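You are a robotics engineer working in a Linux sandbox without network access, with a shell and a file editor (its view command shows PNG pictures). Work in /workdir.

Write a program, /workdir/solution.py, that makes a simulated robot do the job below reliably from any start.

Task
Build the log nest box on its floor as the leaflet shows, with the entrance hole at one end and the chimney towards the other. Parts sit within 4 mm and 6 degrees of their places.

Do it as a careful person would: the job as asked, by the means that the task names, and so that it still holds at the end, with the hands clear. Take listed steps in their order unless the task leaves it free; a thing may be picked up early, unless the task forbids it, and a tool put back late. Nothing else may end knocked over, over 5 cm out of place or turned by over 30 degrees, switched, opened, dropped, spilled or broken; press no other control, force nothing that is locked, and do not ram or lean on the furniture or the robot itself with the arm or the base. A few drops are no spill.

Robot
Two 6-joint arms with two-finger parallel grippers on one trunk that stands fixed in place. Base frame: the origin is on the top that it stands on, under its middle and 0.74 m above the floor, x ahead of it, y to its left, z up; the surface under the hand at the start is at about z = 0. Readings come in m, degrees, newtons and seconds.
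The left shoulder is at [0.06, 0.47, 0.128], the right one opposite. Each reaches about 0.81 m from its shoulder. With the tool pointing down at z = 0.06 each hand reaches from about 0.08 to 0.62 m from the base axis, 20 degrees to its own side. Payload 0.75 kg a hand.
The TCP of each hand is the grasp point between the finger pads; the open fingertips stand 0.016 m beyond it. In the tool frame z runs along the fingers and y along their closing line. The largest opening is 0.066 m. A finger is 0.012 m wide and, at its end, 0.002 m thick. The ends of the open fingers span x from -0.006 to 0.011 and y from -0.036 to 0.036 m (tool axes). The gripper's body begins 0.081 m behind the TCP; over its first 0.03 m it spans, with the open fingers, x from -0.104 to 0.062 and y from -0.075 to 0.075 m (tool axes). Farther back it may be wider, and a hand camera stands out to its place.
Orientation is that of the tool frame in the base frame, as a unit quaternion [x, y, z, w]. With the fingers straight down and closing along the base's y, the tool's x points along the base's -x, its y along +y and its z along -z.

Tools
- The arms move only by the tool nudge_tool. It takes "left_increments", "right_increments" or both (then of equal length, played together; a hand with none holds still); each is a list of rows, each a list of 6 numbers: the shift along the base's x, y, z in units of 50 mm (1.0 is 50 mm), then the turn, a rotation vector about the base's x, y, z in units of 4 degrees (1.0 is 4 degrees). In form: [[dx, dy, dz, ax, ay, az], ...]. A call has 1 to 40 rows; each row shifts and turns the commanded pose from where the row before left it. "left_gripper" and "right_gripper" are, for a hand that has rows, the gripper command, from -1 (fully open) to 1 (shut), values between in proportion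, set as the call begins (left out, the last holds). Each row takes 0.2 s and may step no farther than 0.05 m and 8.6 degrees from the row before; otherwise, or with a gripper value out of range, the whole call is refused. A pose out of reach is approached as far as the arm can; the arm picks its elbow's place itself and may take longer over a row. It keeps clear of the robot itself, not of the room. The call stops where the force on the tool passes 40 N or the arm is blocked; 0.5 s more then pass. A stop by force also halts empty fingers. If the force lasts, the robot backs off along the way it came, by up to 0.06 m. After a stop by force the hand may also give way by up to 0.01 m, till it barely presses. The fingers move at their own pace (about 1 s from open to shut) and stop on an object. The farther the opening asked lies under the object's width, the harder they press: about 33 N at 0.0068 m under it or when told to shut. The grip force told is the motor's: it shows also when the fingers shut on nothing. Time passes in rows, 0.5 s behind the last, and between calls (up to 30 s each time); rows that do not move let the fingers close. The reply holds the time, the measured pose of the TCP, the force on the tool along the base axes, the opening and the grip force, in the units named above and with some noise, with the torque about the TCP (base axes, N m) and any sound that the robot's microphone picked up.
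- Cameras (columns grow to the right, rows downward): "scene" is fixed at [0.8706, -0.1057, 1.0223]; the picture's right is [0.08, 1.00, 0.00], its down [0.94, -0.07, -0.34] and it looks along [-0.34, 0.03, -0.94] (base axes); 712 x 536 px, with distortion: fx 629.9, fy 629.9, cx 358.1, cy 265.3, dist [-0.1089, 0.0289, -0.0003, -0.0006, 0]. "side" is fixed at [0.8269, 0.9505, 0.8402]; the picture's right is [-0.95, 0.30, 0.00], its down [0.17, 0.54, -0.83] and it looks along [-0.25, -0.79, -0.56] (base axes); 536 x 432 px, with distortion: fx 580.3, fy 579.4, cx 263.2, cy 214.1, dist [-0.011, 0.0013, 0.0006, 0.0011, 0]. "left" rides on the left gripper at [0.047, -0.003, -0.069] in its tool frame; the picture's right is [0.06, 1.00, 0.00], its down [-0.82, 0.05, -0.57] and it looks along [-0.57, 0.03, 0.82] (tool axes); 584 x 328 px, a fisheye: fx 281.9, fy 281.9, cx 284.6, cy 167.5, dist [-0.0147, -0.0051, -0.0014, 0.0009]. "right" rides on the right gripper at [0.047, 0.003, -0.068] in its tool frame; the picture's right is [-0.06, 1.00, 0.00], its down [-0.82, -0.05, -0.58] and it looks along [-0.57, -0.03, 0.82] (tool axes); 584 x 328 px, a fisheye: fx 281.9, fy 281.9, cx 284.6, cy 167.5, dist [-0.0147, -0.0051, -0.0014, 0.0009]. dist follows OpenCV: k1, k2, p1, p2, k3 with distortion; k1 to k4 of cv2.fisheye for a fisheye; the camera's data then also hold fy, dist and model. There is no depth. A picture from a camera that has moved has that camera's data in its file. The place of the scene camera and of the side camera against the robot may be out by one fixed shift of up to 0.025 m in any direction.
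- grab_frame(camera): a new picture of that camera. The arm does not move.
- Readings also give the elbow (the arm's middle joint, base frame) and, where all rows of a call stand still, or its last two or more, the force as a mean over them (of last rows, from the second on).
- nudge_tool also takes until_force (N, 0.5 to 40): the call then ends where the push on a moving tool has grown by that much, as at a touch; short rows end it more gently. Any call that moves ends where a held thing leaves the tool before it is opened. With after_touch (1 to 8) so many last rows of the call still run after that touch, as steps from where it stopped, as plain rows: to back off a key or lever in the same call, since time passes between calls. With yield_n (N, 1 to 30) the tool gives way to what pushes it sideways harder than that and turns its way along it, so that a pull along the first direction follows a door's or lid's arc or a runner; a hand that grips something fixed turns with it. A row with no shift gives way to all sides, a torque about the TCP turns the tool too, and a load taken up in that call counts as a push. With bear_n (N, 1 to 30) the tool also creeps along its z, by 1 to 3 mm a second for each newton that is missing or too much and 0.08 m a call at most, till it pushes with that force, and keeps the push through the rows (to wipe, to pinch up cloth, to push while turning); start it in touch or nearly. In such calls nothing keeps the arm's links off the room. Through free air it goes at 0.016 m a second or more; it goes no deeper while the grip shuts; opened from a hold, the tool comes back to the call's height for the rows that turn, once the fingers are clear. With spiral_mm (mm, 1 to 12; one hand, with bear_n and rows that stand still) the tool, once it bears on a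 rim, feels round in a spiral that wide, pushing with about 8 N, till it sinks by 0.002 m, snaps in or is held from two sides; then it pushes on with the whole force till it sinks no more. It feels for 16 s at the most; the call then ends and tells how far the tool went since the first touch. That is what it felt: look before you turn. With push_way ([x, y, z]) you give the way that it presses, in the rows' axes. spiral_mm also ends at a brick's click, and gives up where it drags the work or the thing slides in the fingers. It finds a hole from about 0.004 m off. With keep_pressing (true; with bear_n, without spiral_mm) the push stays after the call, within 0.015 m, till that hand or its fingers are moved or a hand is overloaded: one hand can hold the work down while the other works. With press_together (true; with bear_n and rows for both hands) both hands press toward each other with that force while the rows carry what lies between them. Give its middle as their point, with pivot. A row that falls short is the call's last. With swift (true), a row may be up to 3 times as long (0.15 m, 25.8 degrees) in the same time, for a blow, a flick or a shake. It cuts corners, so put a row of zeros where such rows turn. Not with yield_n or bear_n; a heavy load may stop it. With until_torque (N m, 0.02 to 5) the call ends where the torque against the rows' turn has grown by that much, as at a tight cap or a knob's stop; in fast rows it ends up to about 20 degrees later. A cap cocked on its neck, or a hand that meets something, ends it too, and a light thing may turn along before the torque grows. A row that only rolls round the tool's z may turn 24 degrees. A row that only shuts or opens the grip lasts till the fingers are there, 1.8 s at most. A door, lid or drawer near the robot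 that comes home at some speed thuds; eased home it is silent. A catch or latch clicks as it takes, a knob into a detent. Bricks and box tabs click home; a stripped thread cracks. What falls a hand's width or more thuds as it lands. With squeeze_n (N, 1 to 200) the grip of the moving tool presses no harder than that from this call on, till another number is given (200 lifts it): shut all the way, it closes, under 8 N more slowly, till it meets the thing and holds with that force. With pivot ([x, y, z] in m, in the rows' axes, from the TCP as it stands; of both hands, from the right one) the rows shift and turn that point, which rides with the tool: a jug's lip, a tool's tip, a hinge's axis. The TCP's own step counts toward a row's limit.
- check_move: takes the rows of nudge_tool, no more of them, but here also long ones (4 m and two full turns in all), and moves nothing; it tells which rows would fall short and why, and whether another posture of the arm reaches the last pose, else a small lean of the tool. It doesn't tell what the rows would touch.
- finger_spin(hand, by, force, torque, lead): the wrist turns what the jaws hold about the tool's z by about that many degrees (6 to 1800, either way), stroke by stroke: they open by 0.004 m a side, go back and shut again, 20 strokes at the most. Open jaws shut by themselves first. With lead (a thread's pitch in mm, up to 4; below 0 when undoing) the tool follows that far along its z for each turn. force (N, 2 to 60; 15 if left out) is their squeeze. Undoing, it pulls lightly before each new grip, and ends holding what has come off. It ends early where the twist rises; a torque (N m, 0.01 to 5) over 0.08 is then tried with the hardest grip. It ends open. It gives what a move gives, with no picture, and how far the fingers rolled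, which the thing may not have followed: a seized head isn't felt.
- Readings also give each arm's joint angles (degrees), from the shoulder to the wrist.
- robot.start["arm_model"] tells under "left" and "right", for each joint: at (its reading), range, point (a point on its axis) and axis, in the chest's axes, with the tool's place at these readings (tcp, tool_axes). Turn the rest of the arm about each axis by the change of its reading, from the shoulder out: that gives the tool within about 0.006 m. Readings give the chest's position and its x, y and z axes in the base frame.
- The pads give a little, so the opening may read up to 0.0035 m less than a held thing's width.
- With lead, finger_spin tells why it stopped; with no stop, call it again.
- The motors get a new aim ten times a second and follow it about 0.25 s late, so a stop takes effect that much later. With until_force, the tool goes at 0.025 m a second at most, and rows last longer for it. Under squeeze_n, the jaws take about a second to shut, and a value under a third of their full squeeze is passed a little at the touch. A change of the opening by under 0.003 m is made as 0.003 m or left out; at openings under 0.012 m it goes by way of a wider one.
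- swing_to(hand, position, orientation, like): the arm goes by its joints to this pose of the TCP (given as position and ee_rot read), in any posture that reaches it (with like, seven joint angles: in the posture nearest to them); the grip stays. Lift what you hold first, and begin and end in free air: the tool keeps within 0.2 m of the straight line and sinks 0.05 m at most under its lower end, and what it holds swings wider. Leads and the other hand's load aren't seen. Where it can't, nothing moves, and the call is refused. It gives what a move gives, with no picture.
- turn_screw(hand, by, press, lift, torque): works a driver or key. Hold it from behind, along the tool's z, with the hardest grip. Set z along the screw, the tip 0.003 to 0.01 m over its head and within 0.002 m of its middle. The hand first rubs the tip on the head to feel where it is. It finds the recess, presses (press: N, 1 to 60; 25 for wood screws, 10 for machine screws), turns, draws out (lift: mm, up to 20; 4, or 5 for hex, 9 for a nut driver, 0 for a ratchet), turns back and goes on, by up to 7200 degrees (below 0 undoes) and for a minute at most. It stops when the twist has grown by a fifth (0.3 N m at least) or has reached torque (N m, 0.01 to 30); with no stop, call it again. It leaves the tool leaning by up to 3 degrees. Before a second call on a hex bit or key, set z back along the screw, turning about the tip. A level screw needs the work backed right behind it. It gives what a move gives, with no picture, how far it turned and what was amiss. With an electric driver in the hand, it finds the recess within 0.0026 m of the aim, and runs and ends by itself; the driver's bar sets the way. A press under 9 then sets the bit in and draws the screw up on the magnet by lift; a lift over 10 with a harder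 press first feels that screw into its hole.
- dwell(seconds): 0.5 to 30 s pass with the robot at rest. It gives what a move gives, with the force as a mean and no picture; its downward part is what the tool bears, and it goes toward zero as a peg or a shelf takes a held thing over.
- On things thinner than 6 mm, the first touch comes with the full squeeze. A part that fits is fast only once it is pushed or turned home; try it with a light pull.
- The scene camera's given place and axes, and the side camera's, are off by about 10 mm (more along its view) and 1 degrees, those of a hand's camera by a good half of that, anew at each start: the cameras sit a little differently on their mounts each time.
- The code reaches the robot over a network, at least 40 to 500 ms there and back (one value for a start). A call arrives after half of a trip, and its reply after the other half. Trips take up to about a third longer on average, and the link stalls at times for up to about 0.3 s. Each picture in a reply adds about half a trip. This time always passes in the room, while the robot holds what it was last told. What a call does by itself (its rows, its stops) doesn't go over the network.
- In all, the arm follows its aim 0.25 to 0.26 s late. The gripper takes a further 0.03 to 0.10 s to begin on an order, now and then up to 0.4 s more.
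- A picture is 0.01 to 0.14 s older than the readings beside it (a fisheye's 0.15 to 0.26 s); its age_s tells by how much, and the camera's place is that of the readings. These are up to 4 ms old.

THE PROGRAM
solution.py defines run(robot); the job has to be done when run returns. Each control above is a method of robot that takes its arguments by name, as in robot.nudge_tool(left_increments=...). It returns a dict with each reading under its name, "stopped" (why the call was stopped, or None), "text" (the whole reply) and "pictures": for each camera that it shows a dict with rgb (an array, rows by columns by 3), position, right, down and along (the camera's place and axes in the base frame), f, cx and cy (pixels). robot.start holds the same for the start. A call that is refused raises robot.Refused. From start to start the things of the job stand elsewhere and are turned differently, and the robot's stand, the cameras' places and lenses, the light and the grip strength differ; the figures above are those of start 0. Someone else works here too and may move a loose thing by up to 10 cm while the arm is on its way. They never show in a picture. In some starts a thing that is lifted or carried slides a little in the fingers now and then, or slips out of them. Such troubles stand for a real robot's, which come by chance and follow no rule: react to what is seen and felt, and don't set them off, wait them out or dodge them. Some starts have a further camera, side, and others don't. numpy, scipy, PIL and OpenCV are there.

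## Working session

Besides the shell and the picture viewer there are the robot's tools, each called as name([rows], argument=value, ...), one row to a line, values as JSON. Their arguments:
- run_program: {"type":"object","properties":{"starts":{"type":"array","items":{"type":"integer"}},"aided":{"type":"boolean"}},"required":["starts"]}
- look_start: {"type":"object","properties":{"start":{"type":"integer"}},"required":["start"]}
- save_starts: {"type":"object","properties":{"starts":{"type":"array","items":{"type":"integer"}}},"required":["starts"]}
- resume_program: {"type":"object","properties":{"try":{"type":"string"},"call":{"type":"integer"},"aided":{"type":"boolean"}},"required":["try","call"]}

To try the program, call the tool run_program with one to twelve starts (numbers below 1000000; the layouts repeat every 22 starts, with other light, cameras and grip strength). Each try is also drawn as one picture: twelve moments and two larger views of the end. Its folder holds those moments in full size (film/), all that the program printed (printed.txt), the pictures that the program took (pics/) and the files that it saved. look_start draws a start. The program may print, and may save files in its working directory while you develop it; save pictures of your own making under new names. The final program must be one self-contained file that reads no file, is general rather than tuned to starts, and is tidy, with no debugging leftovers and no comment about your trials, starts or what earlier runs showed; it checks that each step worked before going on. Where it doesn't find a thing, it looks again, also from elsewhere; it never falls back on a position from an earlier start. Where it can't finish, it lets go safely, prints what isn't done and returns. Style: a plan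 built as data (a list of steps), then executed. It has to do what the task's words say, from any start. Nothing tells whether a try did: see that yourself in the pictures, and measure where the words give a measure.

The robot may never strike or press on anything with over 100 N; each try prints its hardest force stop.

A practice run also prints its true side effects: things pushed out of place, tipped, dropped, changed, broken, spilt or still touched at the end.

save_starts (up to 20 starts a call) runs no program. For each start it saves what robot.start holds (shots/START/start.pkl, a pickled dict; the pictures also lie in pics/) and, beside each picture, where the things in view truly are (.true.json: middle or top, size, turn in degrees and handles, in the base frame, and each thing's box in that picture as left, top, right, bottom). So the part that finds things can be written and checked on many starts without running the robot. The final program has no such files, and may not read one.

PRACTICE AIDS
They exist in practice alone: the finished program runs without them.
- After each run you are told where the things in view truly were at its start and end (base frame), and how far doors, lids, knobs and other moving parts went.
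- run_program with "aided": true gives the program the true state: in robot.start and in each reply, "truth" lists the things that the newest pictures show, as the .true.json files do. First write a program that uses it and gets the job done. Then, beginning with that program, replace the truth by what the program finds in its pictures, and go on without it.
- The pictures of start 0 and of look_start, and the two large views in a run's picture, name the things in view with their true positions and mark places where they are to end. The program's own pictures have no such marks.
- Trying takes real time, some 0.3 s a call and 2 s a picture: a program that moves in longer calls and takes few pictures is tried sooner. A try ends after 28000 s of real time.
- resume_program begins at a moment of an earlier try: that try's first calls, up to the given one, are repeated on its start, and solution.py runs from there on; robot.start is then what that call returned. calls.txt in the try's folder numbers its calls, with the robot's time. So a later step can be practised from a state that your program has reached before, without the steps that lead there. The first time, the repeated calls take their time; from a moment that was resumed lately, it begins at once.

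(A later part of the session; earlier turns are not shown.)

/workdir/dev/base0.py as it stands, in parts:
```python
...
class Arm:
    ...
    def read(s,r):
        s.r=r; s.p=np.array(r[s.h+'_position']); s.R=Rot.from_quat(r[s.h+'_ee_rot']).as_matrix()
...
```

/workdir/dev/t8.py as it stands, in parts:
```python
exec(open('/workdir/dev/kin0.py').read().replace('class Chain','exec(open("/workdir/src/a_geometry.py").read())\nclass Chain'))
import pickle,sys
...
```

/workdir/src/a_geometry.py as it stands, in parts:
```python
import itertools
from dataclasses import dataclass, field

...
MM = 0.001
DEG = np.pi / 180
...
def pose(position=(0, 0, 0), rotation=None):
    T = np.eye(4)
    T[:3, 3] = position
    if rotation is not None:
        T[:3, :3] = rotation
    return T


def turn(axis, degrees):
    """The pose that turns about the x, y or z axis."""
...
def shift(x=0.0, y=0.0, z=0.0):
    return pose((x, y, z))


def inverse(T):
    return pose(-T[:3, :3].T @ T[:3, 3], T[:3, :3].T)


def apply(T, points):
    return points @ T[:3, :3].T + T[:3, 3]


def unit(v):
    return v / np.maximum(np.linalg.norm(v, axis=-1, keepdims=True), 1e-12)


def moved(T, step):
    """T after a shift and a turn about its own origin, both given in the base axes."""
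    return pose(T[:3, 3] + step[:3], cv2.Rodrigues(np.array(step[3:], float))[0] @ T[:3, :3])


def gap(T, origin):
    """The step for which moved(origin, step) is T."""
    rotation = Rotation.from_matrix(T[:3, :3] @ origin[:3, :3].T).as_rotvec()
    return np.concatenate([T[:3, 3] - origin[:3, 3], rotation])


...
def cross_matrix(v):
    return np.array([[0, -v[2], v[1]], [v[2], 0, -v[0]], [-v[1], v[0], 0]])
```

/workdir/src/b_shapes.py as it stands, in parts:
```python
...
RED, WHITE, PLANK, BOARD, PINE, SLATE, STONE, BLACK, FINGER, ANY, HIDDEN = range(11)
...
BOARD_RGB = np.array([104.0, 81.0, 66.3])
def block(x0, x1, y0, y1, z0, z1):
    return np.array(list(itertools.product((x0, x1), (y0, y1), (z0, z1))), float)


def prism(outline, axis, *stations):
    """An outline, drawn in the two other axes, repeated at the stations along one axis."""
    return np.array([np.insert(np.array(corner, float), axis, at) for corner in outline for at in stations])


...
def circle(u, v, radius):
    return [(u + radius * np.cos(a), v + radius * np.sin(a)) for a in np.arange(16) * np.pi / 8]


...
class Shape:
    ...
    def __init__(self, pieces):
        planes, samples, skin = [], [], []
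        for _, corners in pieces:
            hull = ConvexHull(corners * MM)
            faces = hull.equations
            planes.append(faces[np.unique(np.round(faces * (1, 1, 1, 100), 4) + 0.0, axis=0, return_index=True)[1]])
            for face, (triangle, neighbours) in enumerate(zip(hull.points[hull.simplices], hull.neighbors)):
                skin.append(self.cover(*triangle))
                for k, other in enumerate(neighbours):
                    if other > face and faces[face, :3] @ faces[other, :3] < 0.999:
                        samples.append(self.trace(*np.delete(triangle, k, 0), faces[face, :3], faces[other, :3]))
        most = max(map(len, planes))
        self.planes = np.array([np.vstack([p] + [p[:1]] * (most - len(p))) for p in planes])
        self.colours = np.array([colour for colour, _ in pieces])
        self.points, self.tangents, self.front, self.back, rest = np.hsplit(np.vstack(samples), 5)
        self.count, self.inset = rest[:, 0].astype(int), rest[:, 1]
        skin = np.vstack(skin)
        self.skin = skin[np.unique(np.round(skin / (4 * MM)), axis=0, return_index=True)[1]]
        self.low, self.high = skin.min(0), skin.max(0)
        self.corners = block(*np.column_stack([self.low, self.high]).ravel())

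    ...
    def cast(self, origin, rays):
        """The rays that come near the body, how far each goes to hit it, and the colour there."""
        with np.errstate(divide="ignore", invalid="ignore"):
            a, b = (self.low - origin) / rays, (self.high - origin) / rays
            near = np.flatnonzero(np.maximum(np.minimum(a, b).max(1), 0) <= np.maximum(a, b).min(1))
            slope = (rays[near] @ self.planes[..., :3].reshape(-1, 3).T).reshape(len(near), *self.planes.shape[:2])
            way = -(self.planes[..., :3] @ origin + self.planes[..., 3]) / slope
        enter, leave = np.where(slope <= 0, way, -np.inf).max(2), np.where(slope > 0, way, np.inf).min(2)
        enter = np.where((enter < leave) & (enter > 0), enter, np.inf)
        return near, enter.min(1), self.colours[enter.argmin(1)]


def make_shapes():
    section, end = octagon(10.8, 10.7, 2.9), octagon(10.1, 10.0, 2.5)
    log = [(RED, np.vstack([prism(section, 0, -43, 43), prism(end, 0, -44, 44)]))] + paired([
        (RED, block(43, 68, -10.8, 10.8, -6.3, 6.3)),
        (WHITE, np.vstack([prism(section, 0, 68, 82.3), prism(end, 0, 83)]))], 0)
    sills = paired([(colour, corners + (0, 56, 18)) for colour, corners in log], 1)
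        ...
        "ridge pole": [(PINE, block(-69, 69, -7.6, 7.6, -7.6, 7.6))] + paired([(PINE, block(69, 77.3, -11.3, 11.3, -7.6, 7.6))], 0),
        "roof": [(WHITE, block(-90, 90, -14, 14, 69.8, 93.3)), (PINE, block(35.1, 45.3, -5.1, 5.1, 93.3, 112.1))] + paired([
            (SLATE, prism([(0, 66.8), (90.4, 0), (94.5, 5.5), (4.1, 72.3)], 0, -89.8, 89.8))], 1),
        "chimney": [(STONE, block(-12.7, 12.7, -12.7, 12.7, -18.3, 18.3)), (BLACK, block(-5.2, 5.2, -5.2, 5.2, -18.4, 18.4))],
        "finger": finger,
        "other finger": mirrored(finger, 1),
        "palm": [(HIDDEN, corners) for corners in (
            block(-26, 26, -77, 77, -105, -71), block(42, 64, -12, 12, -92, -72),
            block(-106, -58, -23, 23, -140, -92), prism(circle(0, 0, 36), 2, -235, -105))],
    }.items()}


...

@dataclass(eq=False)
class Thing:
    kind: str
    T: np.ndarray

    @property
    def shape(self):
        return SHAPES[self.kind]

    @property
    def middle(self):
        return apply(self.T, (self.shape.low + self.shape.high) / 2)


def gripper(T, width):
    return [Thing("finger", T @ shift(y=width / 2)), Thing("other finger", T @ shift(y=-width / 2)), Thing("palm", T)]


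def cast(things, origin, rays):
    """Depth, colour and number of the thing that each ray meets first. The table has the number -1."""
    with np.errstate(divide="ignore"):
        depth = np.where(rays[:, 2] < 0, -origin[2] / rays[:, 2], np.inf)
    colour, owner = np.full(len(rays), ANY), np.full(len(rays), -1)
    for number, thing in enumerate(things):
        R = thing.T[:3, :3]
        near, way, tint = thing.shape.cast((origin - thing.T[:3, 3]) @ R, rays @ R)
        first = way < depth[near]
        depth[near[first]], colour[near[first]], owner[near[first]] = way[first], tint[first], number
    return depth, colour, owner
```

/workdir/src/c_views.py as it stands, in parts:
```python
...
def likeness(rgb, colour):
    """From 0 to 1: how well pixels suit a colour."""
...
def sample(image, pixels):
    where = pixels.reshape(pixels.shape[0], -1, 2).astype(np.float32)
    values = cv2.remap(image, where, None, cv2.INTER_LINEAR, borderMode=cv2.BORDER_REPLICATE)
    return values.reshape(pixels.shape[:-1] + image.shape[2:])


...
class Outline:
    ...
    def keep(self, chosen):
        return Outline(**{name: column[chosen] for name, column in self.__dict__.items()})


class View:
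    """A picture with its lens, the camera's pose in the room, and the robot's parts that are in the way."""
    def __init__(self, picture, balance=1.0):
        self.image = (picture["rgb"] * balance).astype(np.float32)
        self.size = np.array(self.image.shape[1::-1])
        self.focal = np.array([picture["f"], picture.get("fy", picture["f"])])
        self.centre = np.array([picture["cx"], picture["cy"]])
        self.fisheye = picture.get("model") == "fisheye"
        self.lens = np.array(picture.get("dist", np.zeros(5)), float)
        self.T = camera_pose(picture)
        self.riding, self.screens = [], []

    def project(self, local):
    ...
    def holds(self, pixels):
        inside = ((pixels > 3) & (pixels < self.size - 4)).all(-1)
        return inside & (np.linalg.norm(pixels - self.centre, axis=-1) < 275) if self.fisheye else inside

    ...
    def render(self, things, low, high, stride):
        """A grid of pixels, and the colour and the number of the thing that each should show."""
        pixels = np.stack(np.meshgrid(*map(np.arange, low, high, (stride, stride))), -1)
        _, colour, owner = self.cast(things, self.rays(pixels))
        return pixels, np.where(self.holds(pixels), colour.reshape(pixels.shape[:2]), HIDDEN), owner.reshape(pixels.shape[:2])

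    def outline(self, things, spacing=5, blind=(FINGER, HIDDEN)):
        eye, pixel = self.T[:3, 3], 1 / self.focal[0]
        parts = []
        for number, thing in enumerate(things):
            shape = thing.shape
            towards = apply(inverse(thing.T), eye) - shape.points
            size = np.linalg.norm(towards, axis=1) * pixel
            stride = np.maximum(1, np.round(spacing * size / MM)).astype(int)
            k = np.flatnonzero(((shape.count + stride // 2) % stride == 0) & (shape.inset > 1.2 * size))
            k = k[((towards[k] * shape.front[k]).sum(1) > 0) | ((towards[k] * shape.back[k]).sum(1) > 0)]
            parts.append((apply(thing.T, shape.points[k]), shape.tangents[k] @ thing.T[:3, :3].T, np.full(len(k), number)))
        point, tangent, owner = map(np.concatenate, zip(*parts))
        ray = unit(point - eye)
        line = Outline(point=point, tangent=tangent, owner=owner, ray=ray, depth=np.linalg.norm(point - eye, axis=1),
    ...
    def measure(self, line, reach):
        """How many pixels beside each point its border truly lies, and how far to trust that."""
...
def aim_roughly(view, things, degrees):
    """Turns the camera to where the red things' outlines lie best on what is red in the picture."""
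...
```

View /workdir/start0/pics/000_scene.png

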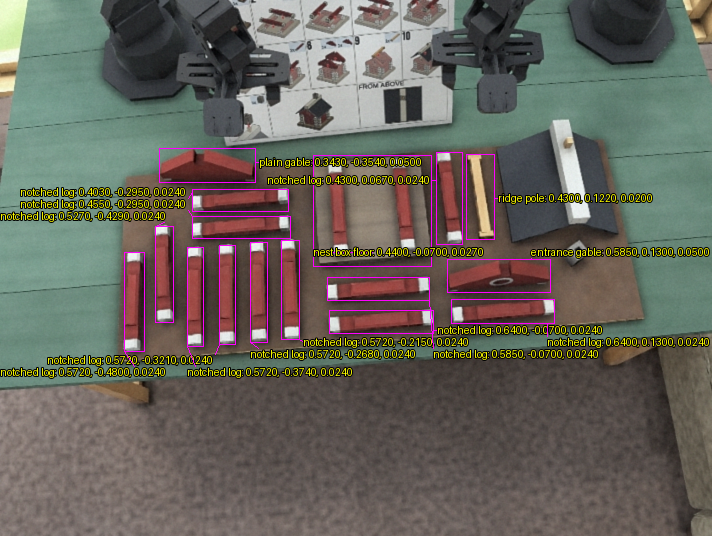

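View /workdir/shots/0/pics/000_side.png

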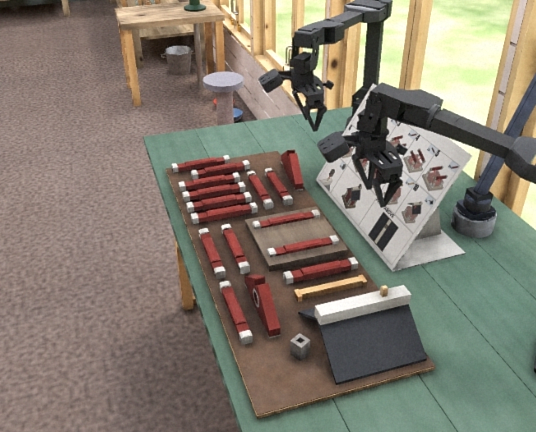

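```bash
cd /workdir; cat > dev/lib.py <<'E'
import glob,pickle,json,sys,time
for f in sorted(glob.glob('/workdir/src/*.py')): exec(compile(open(f).read(),f,'exec'))
exec(open('/workdir/dev/tools.py').read())
np.set_printoptions(linewidth=220,suppress=True,precision=2)
E
cat > dev/tools.py <<'E'
KIND={'nest box floor':'floor','notched log':'log'}
def truth_things(lst):
    out=[]
    for t in lst:
        k=KIND.get(t['name'],t['name'])
        if k not in SHAPES: continue
        T=pose(t['centre'])@turn('z',t['yaw']+(90 if k in('floor','ridge pole') else 0))
        if k=='floor': T=T@shift(z=-.015)
        if 'gable' in k: T[2,3]=t['foot_top_z'][0]
        out.append(Thing(k,T)); out[-1].raw=t
    return out
def overlay(view,things,scale=1.5,reach=2,gamma=.7,blind=None):
    im=(255*np.clip(view.image[...,::-1]/255,0,1)**gamma).astype(np.uint8); im=cv2.resize(im,None,fx=scale,fy=scale,interpolation=cv2.INTER_CUBIC)
    if things:
        L=view.outline(things,3,*([blind] if blind else [])); o,t=view.measure(L,reach)
        for p,a,b in zip(L.pixel,o,t): cv2.circle(im,tuple(np.round(((p+.5)*scale-.5)*16).astype(int)),10,(0,255,0) if b>0 and abs(a)<1.2 else (255,255,0) if b>0 else (255,0,255),-1,cv2.LINE_AA,4)
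    return im
def tile(ims,nc,path='/workdir/v/a.png'):
    h=max(i.shape[0] for i in ims); w=max(i.shape[1] for i in ims); ims=[np.pad(i,((0,h-i.shape[0]),(0,w-i.shape[1]),(0,0))) for i in ims]
    while len(ims)%nc: ims.append(ims[0]*0)
    cv2.imwrite(path,np.vstack([np.hstack(ims[i:i+nc]) for i in range(0,len(ims),nc)]))
def six(g): return g*([1e3]*3+[1/DEG]*3)
E
cat > dev/u1.py <<'E'
exec(open('/workdir/dev/lib.py').read())
s=int(sys.argv[1]); st=pickle.load(open(f'shots/{s}/start.pkl','rb')); th=truth_things(json.load(open(f'shots/{s}/pics/000_scene.true.json'))['things'])
print([t.kind for t in th]); print({k:len(v.points) for k,v in SHAPES.items()},{k:len(v.skin) for k,v in SHAPES.items()})
th.append(Thing('board',shift(.505,-.07)))
ims=[]
for c in('scene','side'):
    if c not in st['pictures']: continue
    v=View(st['pictures'][c]); T0=v.T.copy(); t=time.time(); aim_roughly(v,th,3.5); print(time.time()-t); t=time.time()
    r=fit([v],th,[Tie(v,T0,25,2)],(6,4,3,2,2)); print(time.time()-t,six(gap(v.T,T0)),list(r.values()))
    ims.append(overlay(v,th,1.6))
tile(ims,1)
E
python3 dev/u1.py 0
```

```text
['floor', 'log', 'log', 'log', 'log', 'log', 'log', 'log', 'log', 'log', 'log', 'log', 'log', 'entrance gable', 'plain gable', 'ridge pole']
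{'board': 4912, 'leaflet': 5504, 'floor': 5860, 'log': 2152, 'plain gable': 2332, 'entrance gable': 3420, 'ridge pole': 1032, 'roof': 3452, 'chimney': 568, 'finger': 1301, 'other finger': 1301, 'palm': 4308} {'board': 33376, 'leaflet': 29427, 'floor': 6470, 'log': 1014, 'plain gable': 1928, 'entrance gable': 2134, 'ridge pole': 608, 'roof': 6677, 'chimney': 346, 'finger': 767, 'other finger': 767, 'palm': 4617}
0.11221599578857422
0.1278221607208252 [ 5.16  5.17  0.77 -1.45 -1.2  -0.05] [(95, 88), (52, 52), (49, 47), (49, 40), (47, 26), (40, 23), (44, 24), (45, 27), (45, 28), (57, 42), (57, 36), (53, 36), (40, 28), (41, 37), (33, 32), (22, 22), (127, 71), (896, 659)]
0.0720968246459961
0.1009511947631836 [12.79  7.88 -9.42 -0.4  -0.39 -0.5 ] [(66, 58), (25, 17), (13, 11), (10, 10), (13, 13), (17, 13), (24, 21), (28, 17), (28, 17), (31, 25), (32, 22), (34, 24), (28, 26), (31, 24), (20, 17), (17, 17), (52, 15), (469, 347)]
```

View /workdir/v/a.png

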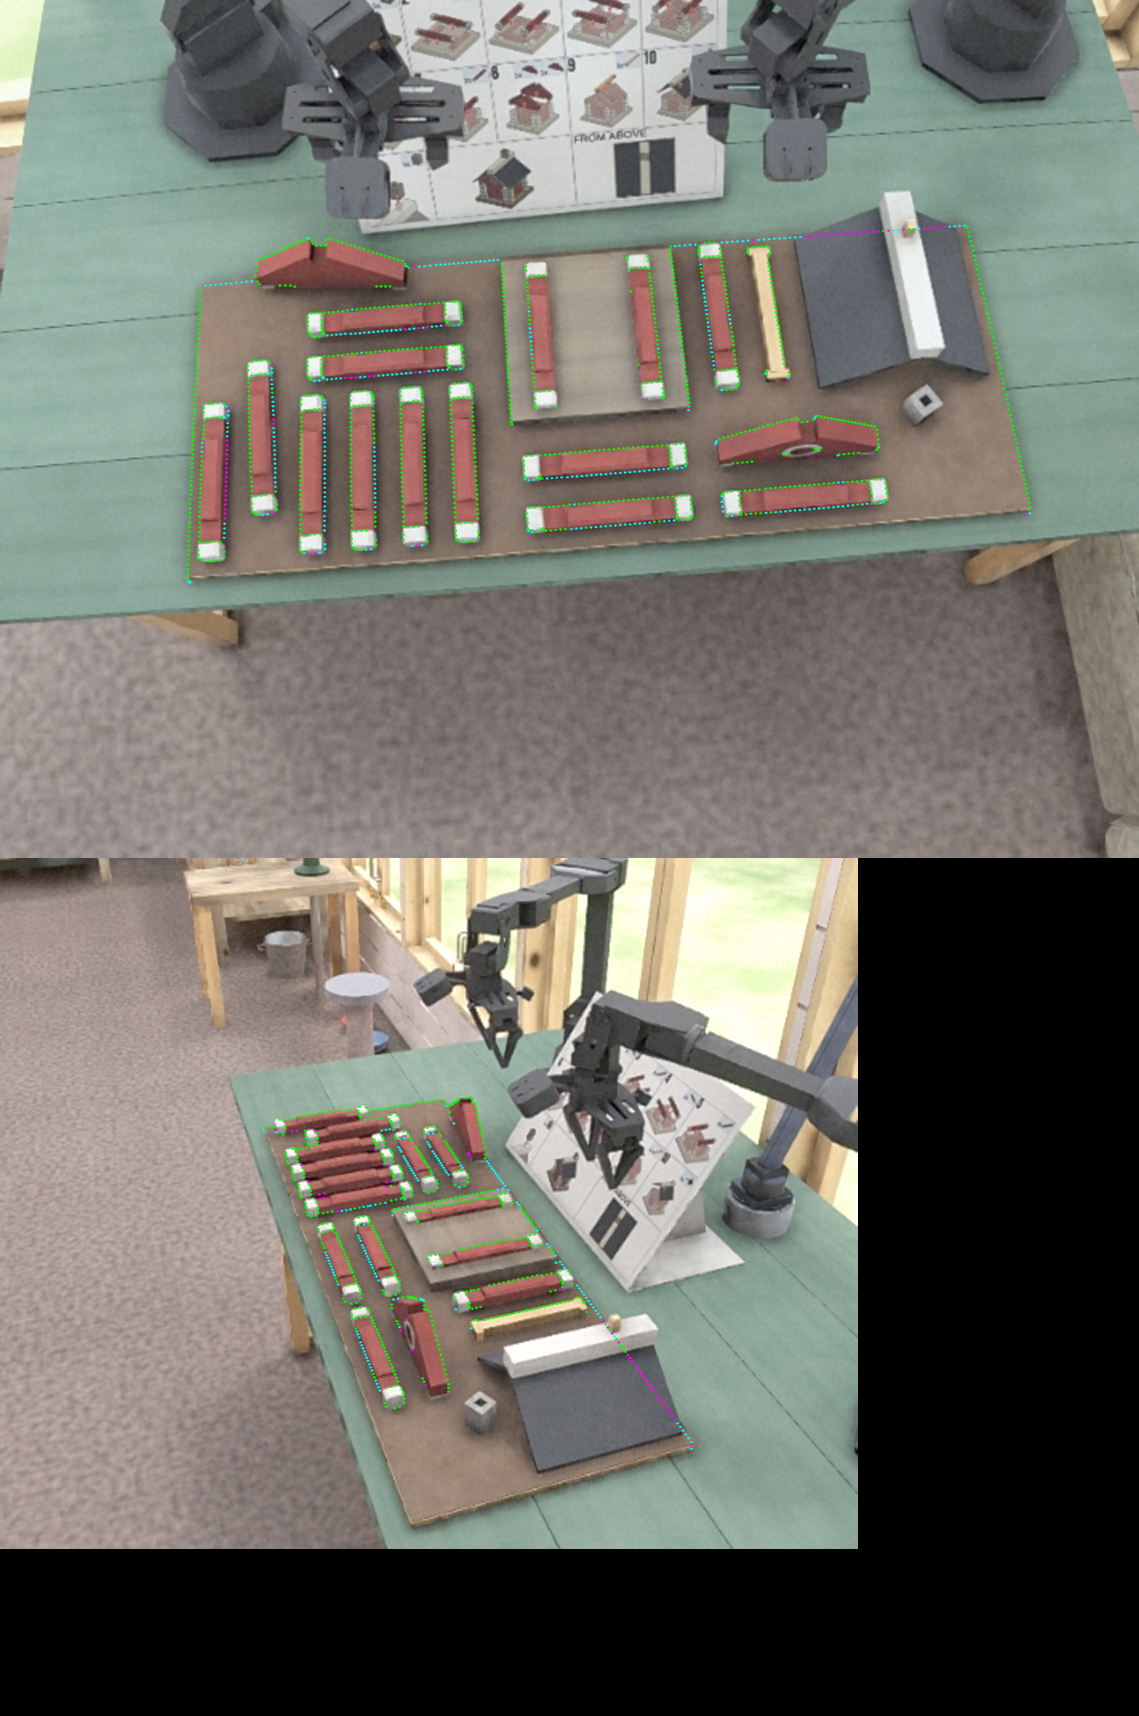

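```bash
cd /workdir; python3 - <<'E'
import re
s=open('src/a_geometry.py').read()
s+='''

def spread(mm, degrees, axes=np.eye(3)):
    """The covariance of a pose with these standard deviations along and about the axes."""
    scale = np.kron(np.eye(2), axes) * np.concatenate([np.ones(3) * mm * MM, np.ones(3) * degrees * DEG])
    return scale @ scale.T


def motions(centre, shifts, turns):
    """A stack of poses: each of the turns (rotation vectors) about the centre, with each of the shifts."""
    R = Rotation.from_rotvec(turns).as_matrix()
    stack = np.tile(np.eye(4), (len(shifts), len(R), 1, 1))
    stack[..., :3, :3] = R
    stack[..., :3, 3] = centre - R @ centre + np.array(shifts)[:, None]
    return stack.reshape(-1, 4, 4)


def lattice(spans, step):
    """Points a step apart that reach that far to both sides along each axis."""
    return np.array(list(itertools.product(*(step * np.arange(-int(span / step), int(span / step) + 1) for span in spans))))
'''
s=s.replace('from dataclasses import dataclass, field','from dataclasses import dataclass, field')
open('src/a_geometry.py','w').write(s)

s=open('src/b_shapes.py').read()
s=s.replace('''        return near, enter.min(1), self.colours[enter.argmin(1)]
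''','''        return near, enter.min(1), self.colours[enter.argmin(1)]

    def clearance(self, points, most):
        """How near the points come to the body (below zero: inside it)."""
        points = points[((points > self.low - most) & (points < self.high + most)).all(1)]
        beyond = points @ self.planes[..., :3].reshape(-1, 3).T + self.planes[..., 3].ravel()
        return beyond.reshape(len(points), *self.planes.shape[:2]).max(2).min(initial=most)
''')
s=s.replace('''        skin = np.vstack(skin)
        self.skin = skin[np.unique(np.round(skin / (4 * MM)), axis=0, return_index=True)[1]]
        self.low, self.high = skin.min(0), skin.max(0)
''','''        skin = np.vstack([corners * MM for _, corners in pieces] + skin)
        self.low, self.high = skin.min(0), skin.max(0)
        cell = np.median(self.high - self.low) / 8 + 2 * MM
        self.skin = skin[np.unique(np.round(skin / cell), axis=0, return_index=True)[1]]
''')
s=s.replace('''            block(-106, -58, -23, 23, -140, -92), prism(circle(0, 0, 36), 2, -235, -105))],
''','''            block(-106, -58, -23, 23, -140, -92), prism(circle(0, 0, 36), 2, -235, -105))],
        "link": [(HIDDEN, block(-35, 35, -40, 40, -35, 330))],
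''')
s=s.replace('''    kind: str
    T: np.ndarray

''','''    kind: str
    T: np.ndarray
    doubt: np.ndarray = None

''')
s=s.replace('''        return apply(self.T, (self.shape.low + self.shape.high) / 2)
''','''        return apply(self.T, (self.shape.low + self.shape.high) / 2)

    @property
    def skin(self):
        return apply(self.T, self.shape.skin)
''')
s+='''

def clearance(points, things, most=40 * MM):
    """How near the points come to the things, up to the most that matters."""
    low, high = points.min(0) - most, points.max(0) + most
    for thing in things:
        corners = apply(thing.T, thing.shape.corners)
        if (corners.max(0) > low).all() and (corners.min(0) < high).all():
            most = min(most, thing.shape.clearance(apply(inverse(thing.T), points), max(most, MM)))
    return most
'''
open('src/b_shapes.py','w').write(s)

s=open('src/c_views.py').read()
a=s.index('@dataclass\nclass Tie'); 
s=s[:a]+'''@dataclass
class Tie:
    """What is known beforehand: the item's pose is near offset, taken from the base's pose if there is a base."""
    item: object
    offset: np.ndarray
    doubt: np.ndarray
    base: object = None

    def rows(self, columns):
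        J = np.zeros((6, 6 * len(columns)))
        J[:, columns[self.item]] = np.eye(6)
        expected = self.offset if self.base is None else self.base.T @ self.offset
        if self.base in columns:
            J[:, columns[self.base]] = -np.eye(6)
            J[:3, columns[self.base]][:, 3:] = cross_matrix(expected[:3, 3] - self.base.T[:3, 3])
        scale = np.linalg.inv(np.linalg.cholesky(self.doubt))
        return scale @ J, scale @ gap(expected, self.item.T)


@dataclass
class Support:
    """How many outline points a fit expected, how many it found, and the covariance that it leaves."""
    expected: int
    found: int
    doubt: np.ndarray

    @property
    def share(self):
        return self.found / (self.expected + 2)


def edge_rows(view, things, line, columns):
    """How the outline moves in the picture when the camera or a thing moves."""
    J = np.zeros((len(line.pixel), 6 * len(columns)))
    for item, own, sign in [(view, slice(None), -1)] + [(thing, line.owner == n, 1) for n, thing in enumerate(things)]:
        if item in columns:
            J[own, columns[item]] = sign * np.hstack([line.pull[own], np.cross(line.point[own] - item.T[:3, 3], line.pull[own])])
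    return J


def columns_of(items):
    return {item: slice(6 * n, 6 * n + 6) for n, item in enumerate(items)}


def fit(views, things, ties, reaches, subjects=None, blind=(FINGER, HIDDEN)):
    """Moves the tied cameras and things until their outlines lie on the borders in the pictures."""
    columns = columns_of(tie.item for tie in ties)
    for reach in reaches:
        lines = [view.outline(things, 5 if reach < 6 else 8, subjects, blind) for view in views]
        offset, trust = map(np.concatenate, zip(*(view.measure(line, reach) for view, line in zip(views, lines))))
        J = np.vstack([edge_rows(view, things, line, columns) for view, line in zip(views, lines)])
        prior, wanted = map(np.concatenate, zip(*(tie.rows(columns) for tie in ties)))
        step = np.zeros(J.shape[1])
        for tolerance in reach, reach / 2, max(reach / 4, 0.5), max(reach / 4, 0.5):
            weighted = J.T * (trust / (1 + ((offset - J @ step) / tolerance) ** 2))
            knowledge = weighted @ J + prior.T @ prior
            step = np.linalg.solve(knowledge, weighted @ offset + prior.T @ wanted)
        for item, column in columns.items():
            item.T = moved(item.T, step[column])
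    found = (trust > 0) & (np.abs(offset - J @ step) < 1.2)
    owner = np.concatenate([line.owner for line in lines])
    source = np.repeat(np.arange(len(views)), [len(line.owner) for line in lines])
    doubt = np.linalg.inv(knowledge)
    return {item: Support(int((numbers == n).sum()), int(found[numbers == n].sum()), doubt[columns[item], columns[item]])
            for group, numbers in ((things, owner), (views, source)) for n, item in enumerate(group) if item in columns}


def best_motion(views, lines, colours, stack):
    """The motion of the outlines after which the colours suit their own sides best and the opposite ones least."""
    score = -1e-3 * np.linalg.norm(stack - np.eye(4), axis=(1, 2))
    for view, line in zip(views, lines):
        line = line.keep(np.isin(line.before, colours) | np.isin(line.after, colours))
        line = line.keep(slice(None, None, 1 + len(line.pixel) // 150))
        pixels = view.pixels(line.point @ stack[:, :3, :3].transpose(0, 2, 1) + stack[:, None, :3, 3])
        for colour in colours:
            inward = 2.5 * line.normal * (1.0 * (line.after == colour) - (line.before == colour))[:, None]
            own = inward.any(1)
            if own.any():
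                inside, outside = (sample(view.map(colour), pixels[:, own] + k * inward[own]) for k in (1, -1))
                score += (inside - outside).sum(1)
    return stack[score.argmax()]


def aim_roughly(view, things, degrees):
    """Turns the camera to where the things' outlines suit the picture best."""
    turns = lattice((degrees * DEG, degrees * DEG, 0), 3 / view.focal[0])
    turns = np.vstack([turns + (0, 0, roll) for roll in np.linspace(-0.7, 0.7, 7) * degrees * DEG]) @ view.T[:3, :3].T
    stack = motions(view.T[:3, 3], [np.zeros(3)], turns)
    view.T = inverse(best_motion([view], [view.outline(things, 9)], [RED, PINE, SLATE], stack)) @ view.T


def shift_roughly(views, things, thing, span, degrees):
    """Shifts and turns a lying thing to where its outline suits the pictures best."""
    turns = lattice((0, 0, 3), 1) * degrees * DEG / 3
    stack = motions(thing.T[:3, 3], lattice((span, span, 0), span / 7), turns)
    colours = [colour for colour in set(thing.shape.colours) if colour < ANY]
    thing.T = best_motion(views, [view.outline(things, 5, [thing]) for view in views], colours, stack) @ thing.T
'''
s=s.replace('''    def outline(self, things, spacing=5, blind=(FINGER, HIDDEN)):
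        eye, pixel = self.T[:3, 3], 1 / self.focal[0]
        parts = []
        for number, thing in enumerate(things):
            shape = thing.shape
''','''    def outline(self, things, spacing=5, subjects=None, blind=(FINGER, HIDDEN)):
        eye, pixel = self.T[:3, 3], 1 / self.focal[0]
        parts = []
        for thing in subjects or things:
            shape, number = thing.shape, things.index(thing)
''')
s=s.replace('''        self.riding, self.screens = [], []
''','''        self.riding, self.screens, self.maps = [], [], {}

    def map(self, colour):
        if colour not in self.maps:
            self.maps[colour] = cv2.GaussianBlur(likeness(self.image, colour), (0, 0), 1.3)
        return self.maps[colour]
''')
open('src/c_views.py','w').write(s)
s=open('dev/tools.py').read()
s=s.replace("L=view.outline(things,3,*([blind] if blind else []))","L=view.outline(things,3,None,*([blind] if blind else []))")
open('dev/tools.py','w').write(s)
E
cat > src/d_finding.py <<'E'


# ---------------------------------------------------------------- finding things in a picture

BOARD_TOP = 12 * MM
CELL = 3 * MM
AREA = np.stack(np.meshgrid(np.arange(0.06, 0.86, CELL), np.arange(-0.8, 0.8, CELL), indexing="ij"), -1)

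# The ways in which each kind of thing can lie.
UPRIGHT, TIPPED = np.eye(4), turn("x", 90)
RESTS = {kind: [UPRIGHT] for kind in ("board", "leaflet", "floor", "roof")}
RESTS.update({kind: [UPRIGHT, TIPPED] for kind in ("log", "plain gable", "entrance gable", "ridge pole", "chimney")})


def white_balance(rgb):
    """The gains that give the board, seen round the red parts, its usual colour."""
    rgb = cv2.blur(rgb.astype(np.float32), (3, 3))
    red = cv2.morphologyEx(np.uint8(rgb[..., 0] > 1.75 * rgb[..., 1] + 8), cv2.MORPH_OPEN, np.ones((4, 4)))
    away = cv2.distanceTransform(1 - red, cv2.DIST_L2, 3)
    around = rgb[(away > 6) & (away < 16)]
    around = around[(around[:, 0] > 1.08 * around[:, 1]) & (around[:, 0] < 1.6 * around[:, 1])]
    return BOARD_RGB / np.median(around, axis=0) if len(around) > 500 else None


def lay(thing, board):
    """Lowers a thing on to the board or the table, and says how well that fixes its pose."""
    corners = apply(thing.T, thing.shape.corners)
    on_board = np.zeros(9, bool)
    if board is not None:
        local = apply(inverse(board.T), np.vstack([corners, thing.middle]))
        on_board = (np.abs(local[:, :2]) < board.shape.high[:2]).all(1)
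    thing.T = shift(z=BOARD_TOP * on_board[-1] - corners[:, 2].min()) @ thing.T
    level = on_board.all() or not on_board.any() or thing.kind in ("floor", "leaflet")
    thing.doubt = spread((10, 10, 0.3), (0.15, 0.15, 5)) if level else spread((10, 10, 3), (2, 2, 5))


def probes(kind, rest):
    """Points on the upper side of a thing that lies on the board, in groups of one colour."""
    thing = Thing(kind, rest)
    corners = apply(rest, thing.shape.corners)
    low, high = corners.min(0), corners.max(0)
    xs, ys = (np.linspace(a + 4 * MM, b - 4 * MM, int(np.clip((b - a) / (6 * MM), 3, 25)) | 1) for a, b in zip(low[:2], high[:2]))
    eye = np.array([0, 0, 100.0])
    rays = unit(np.array([(x, y, 0) for x in xs for y in ys]) - eye)
    depth, colours, owner = cast([thing], eye, rays)
    points = eye + rays * depth[:, None] + (0, 0, BOARD_TOP * (kind not in ("board", "leaflet")) - low[2])
    groups = [(colour, points[(owner == 0) & (colours == colour) & ((points[:, 0] > 0) == half)])
              for colour in set(colours) if colour < ANY for half in (False, True)]
    return [(colour, group[np.random.default_rng(0).permutation(len(group))[:16]]) for colour, group in groups if len(group)]


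def sightings(view, known, kind, rest):
    """Poses at which the colours that the known things leave unexplained suit this kind of thing, best first."""
    pixels, colour, owner = view.render(known, (0, 0), view.size, 2)
    taken = cv2.resize(np.float32((owner >= 0) & (colour != BOARD) | (colour == HIDDEN)), tuple(view.size))
    groups, margin, maps = probes(kind, rest), int(0.5 / CELL), {}

    def seen_from_above(colour, level):
        if (colour, level) not in maps:
            pixels = view.pixels(np.dstack([AREA, np.full(AREA.shape[:2], level * 6 * MM)]))
            free = (1 - sample(taken, pixels)) * view.holds(pixels)
            maps[colour, level] = np.pad(free * sample(view.map(colour), pixels) + (1 - free) * 0.15, margin)
        return maps[colour, level]

    score, yaw = np.zeros((2, *AREA.shape[:2]), np.float32)
    for degrees in range(-180, 180, 5):
        product = 1.0
        for colour, points in groups:
            cells = np.round(apply(turn("z", degrees), points) / (CELL, CELL, 6 * MM)).astype(int) + (margin, margin, 0)
            product *= sum(seen_from_above(colour, k)[i:i + len(score), j:j + score.shape[1]] for i, j, k in cells) / len(cells)
        yaw[product > score] = degrees
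        score = np.maximum(score, product)
    score **= 1 / len(groups)
    while score.max() > 0.25:
        i, j = np.unravel_index(score.argmax(), score.shape)
        yield shift(*AREA[i, j]) @ turn("z", yaw[i, j]) @ rest
        score[max(i - 6, 0):i + 7, max(j - 6, 0):j + 7] = 0


def refine(views, known, thing, board):
    """Fits a roughly placed thing to the pictures and tells how well they bear it out."""
    lay(thing, board)
    size = np.linalg.norm(thing.shape.high - thing.shape.low)
    for span, degrees in (max(20 * MM, size / 8), 12 if size > 0.1 else 36), (7 * MM, 4 if size > 0.1 else 9):
        shift_roughly(views, known + [thing], thing, span, degrees)
    lay(thing, board)
    return fit(views, known + [thing], [Tie(thing, thing.T, thing.doubt)], (3, 2, 2), [thing])[thing]


def find(view, known, kind, count, board, rests=(UPRIGHT,)):
    """Up to count things of a kind that the picture shows besides the known ones."""
    tried = []
    for rest in rests:
        fresh = (T for T in sightings(view, known, kind, rest)
                 if not any(share > 0.6 and np.linalg.norm((other.T - T)[:2, 3]) < 30 * MM for share, other in tried))
        for T in itertools.islice(fresh, count + 4):
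            thing = Thing(kind, T)
            tried.append((refine([view], known, thing, board).share, thing))
    found = []
    for share, thing in sorted(tried, key=lambda entry: -entry[0]):
        if share > 0.35 and len(found) < count and clearance(thing.skin, [t for t in known + found if t is not board]) > -3 * MM:
            found.append(thing)
            thing.share = share
    return found
E
cat > dev/u2.py <<'E'
exec(open('/workdir/dev/lib.py').read())
def detect(v):
    known=[]; board=None
    for kind,n in (('board',1),('leaflet',1),('floor',1),('roof',1),('log',12),('plain gable',2),('ridge pole',1),('chimney',1)):
        t=time.time(); f=find(v,known,kind,n,board,RESTS[kind] if 'gable' in kind else (UPRIGHT,)); known+=f
        if kind=='board' and f:
            board=f[0]; 
        print(kind[:6],len(f),'%.2f'%min([x.share for x in f],default=0),'%.1fs'%(time.time()-t),end=' | ')
    print()
    return known
ims=[]
for s in map(int,sys.argv[1:]):
    st=pickle.load(open(f'shots/{s}/start.pkl','rb')); p=st['pictures']['scene']; b=white_balance(p['rgb']); v=View(p,b); print(s,b,end=' ')
    th=detect(v); ims.append(overlay(v,th,1.))
tile(ims,2)
E
python3 dev/u2.py 0 2 3 20
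```

```text
0 [1.18 1.1  1.03] board 1 0.58 0.3s | leafle 1 0.37 0.3s | floor 1 0.84 0.8s | roof 1 0.80 0.7s | log 12 0.55 0.6s | plain  2 0.89 1.1s | ridge  1 0.92 0.4s | chimne 1 0.50 0.4s | 
2 [1.31 1.26 1.2 ] board 1 0.61 0.3s | leafle 1 0.48 0.3s | floor 1 0.95 0.6s | roof 1 0.91 0.7s | log 12 0.60 0.6s | plain  2 0.83 1.0s | ridge  1 0.91 0.4s | chimne 1 0.47 0.4s | 
3 [0.9  0.9  0.89] board 1 0.42 0.3s | leafle 1 0.70 0.4s | floor 1 0.69 0.7s | roof 1 0.81 0.7s | log 11 0.62 0.6s | plain  2 0.80 1.0s | ridge  1 0.89 0.4s | chimne 1 0.50 0.4s | 
20 [0.85 0.89 0.94] board 1 0.65 0.4s | leafle 1 0.69 0.4s | floor 1 0.76 0.5s | roof 1 0.81 0.7s | log 12 0.62 0.6s | plain  2 0.71 1.0s | ridge  1 0.95 0.4s | chimne 1 0.50 0.4s | 
```

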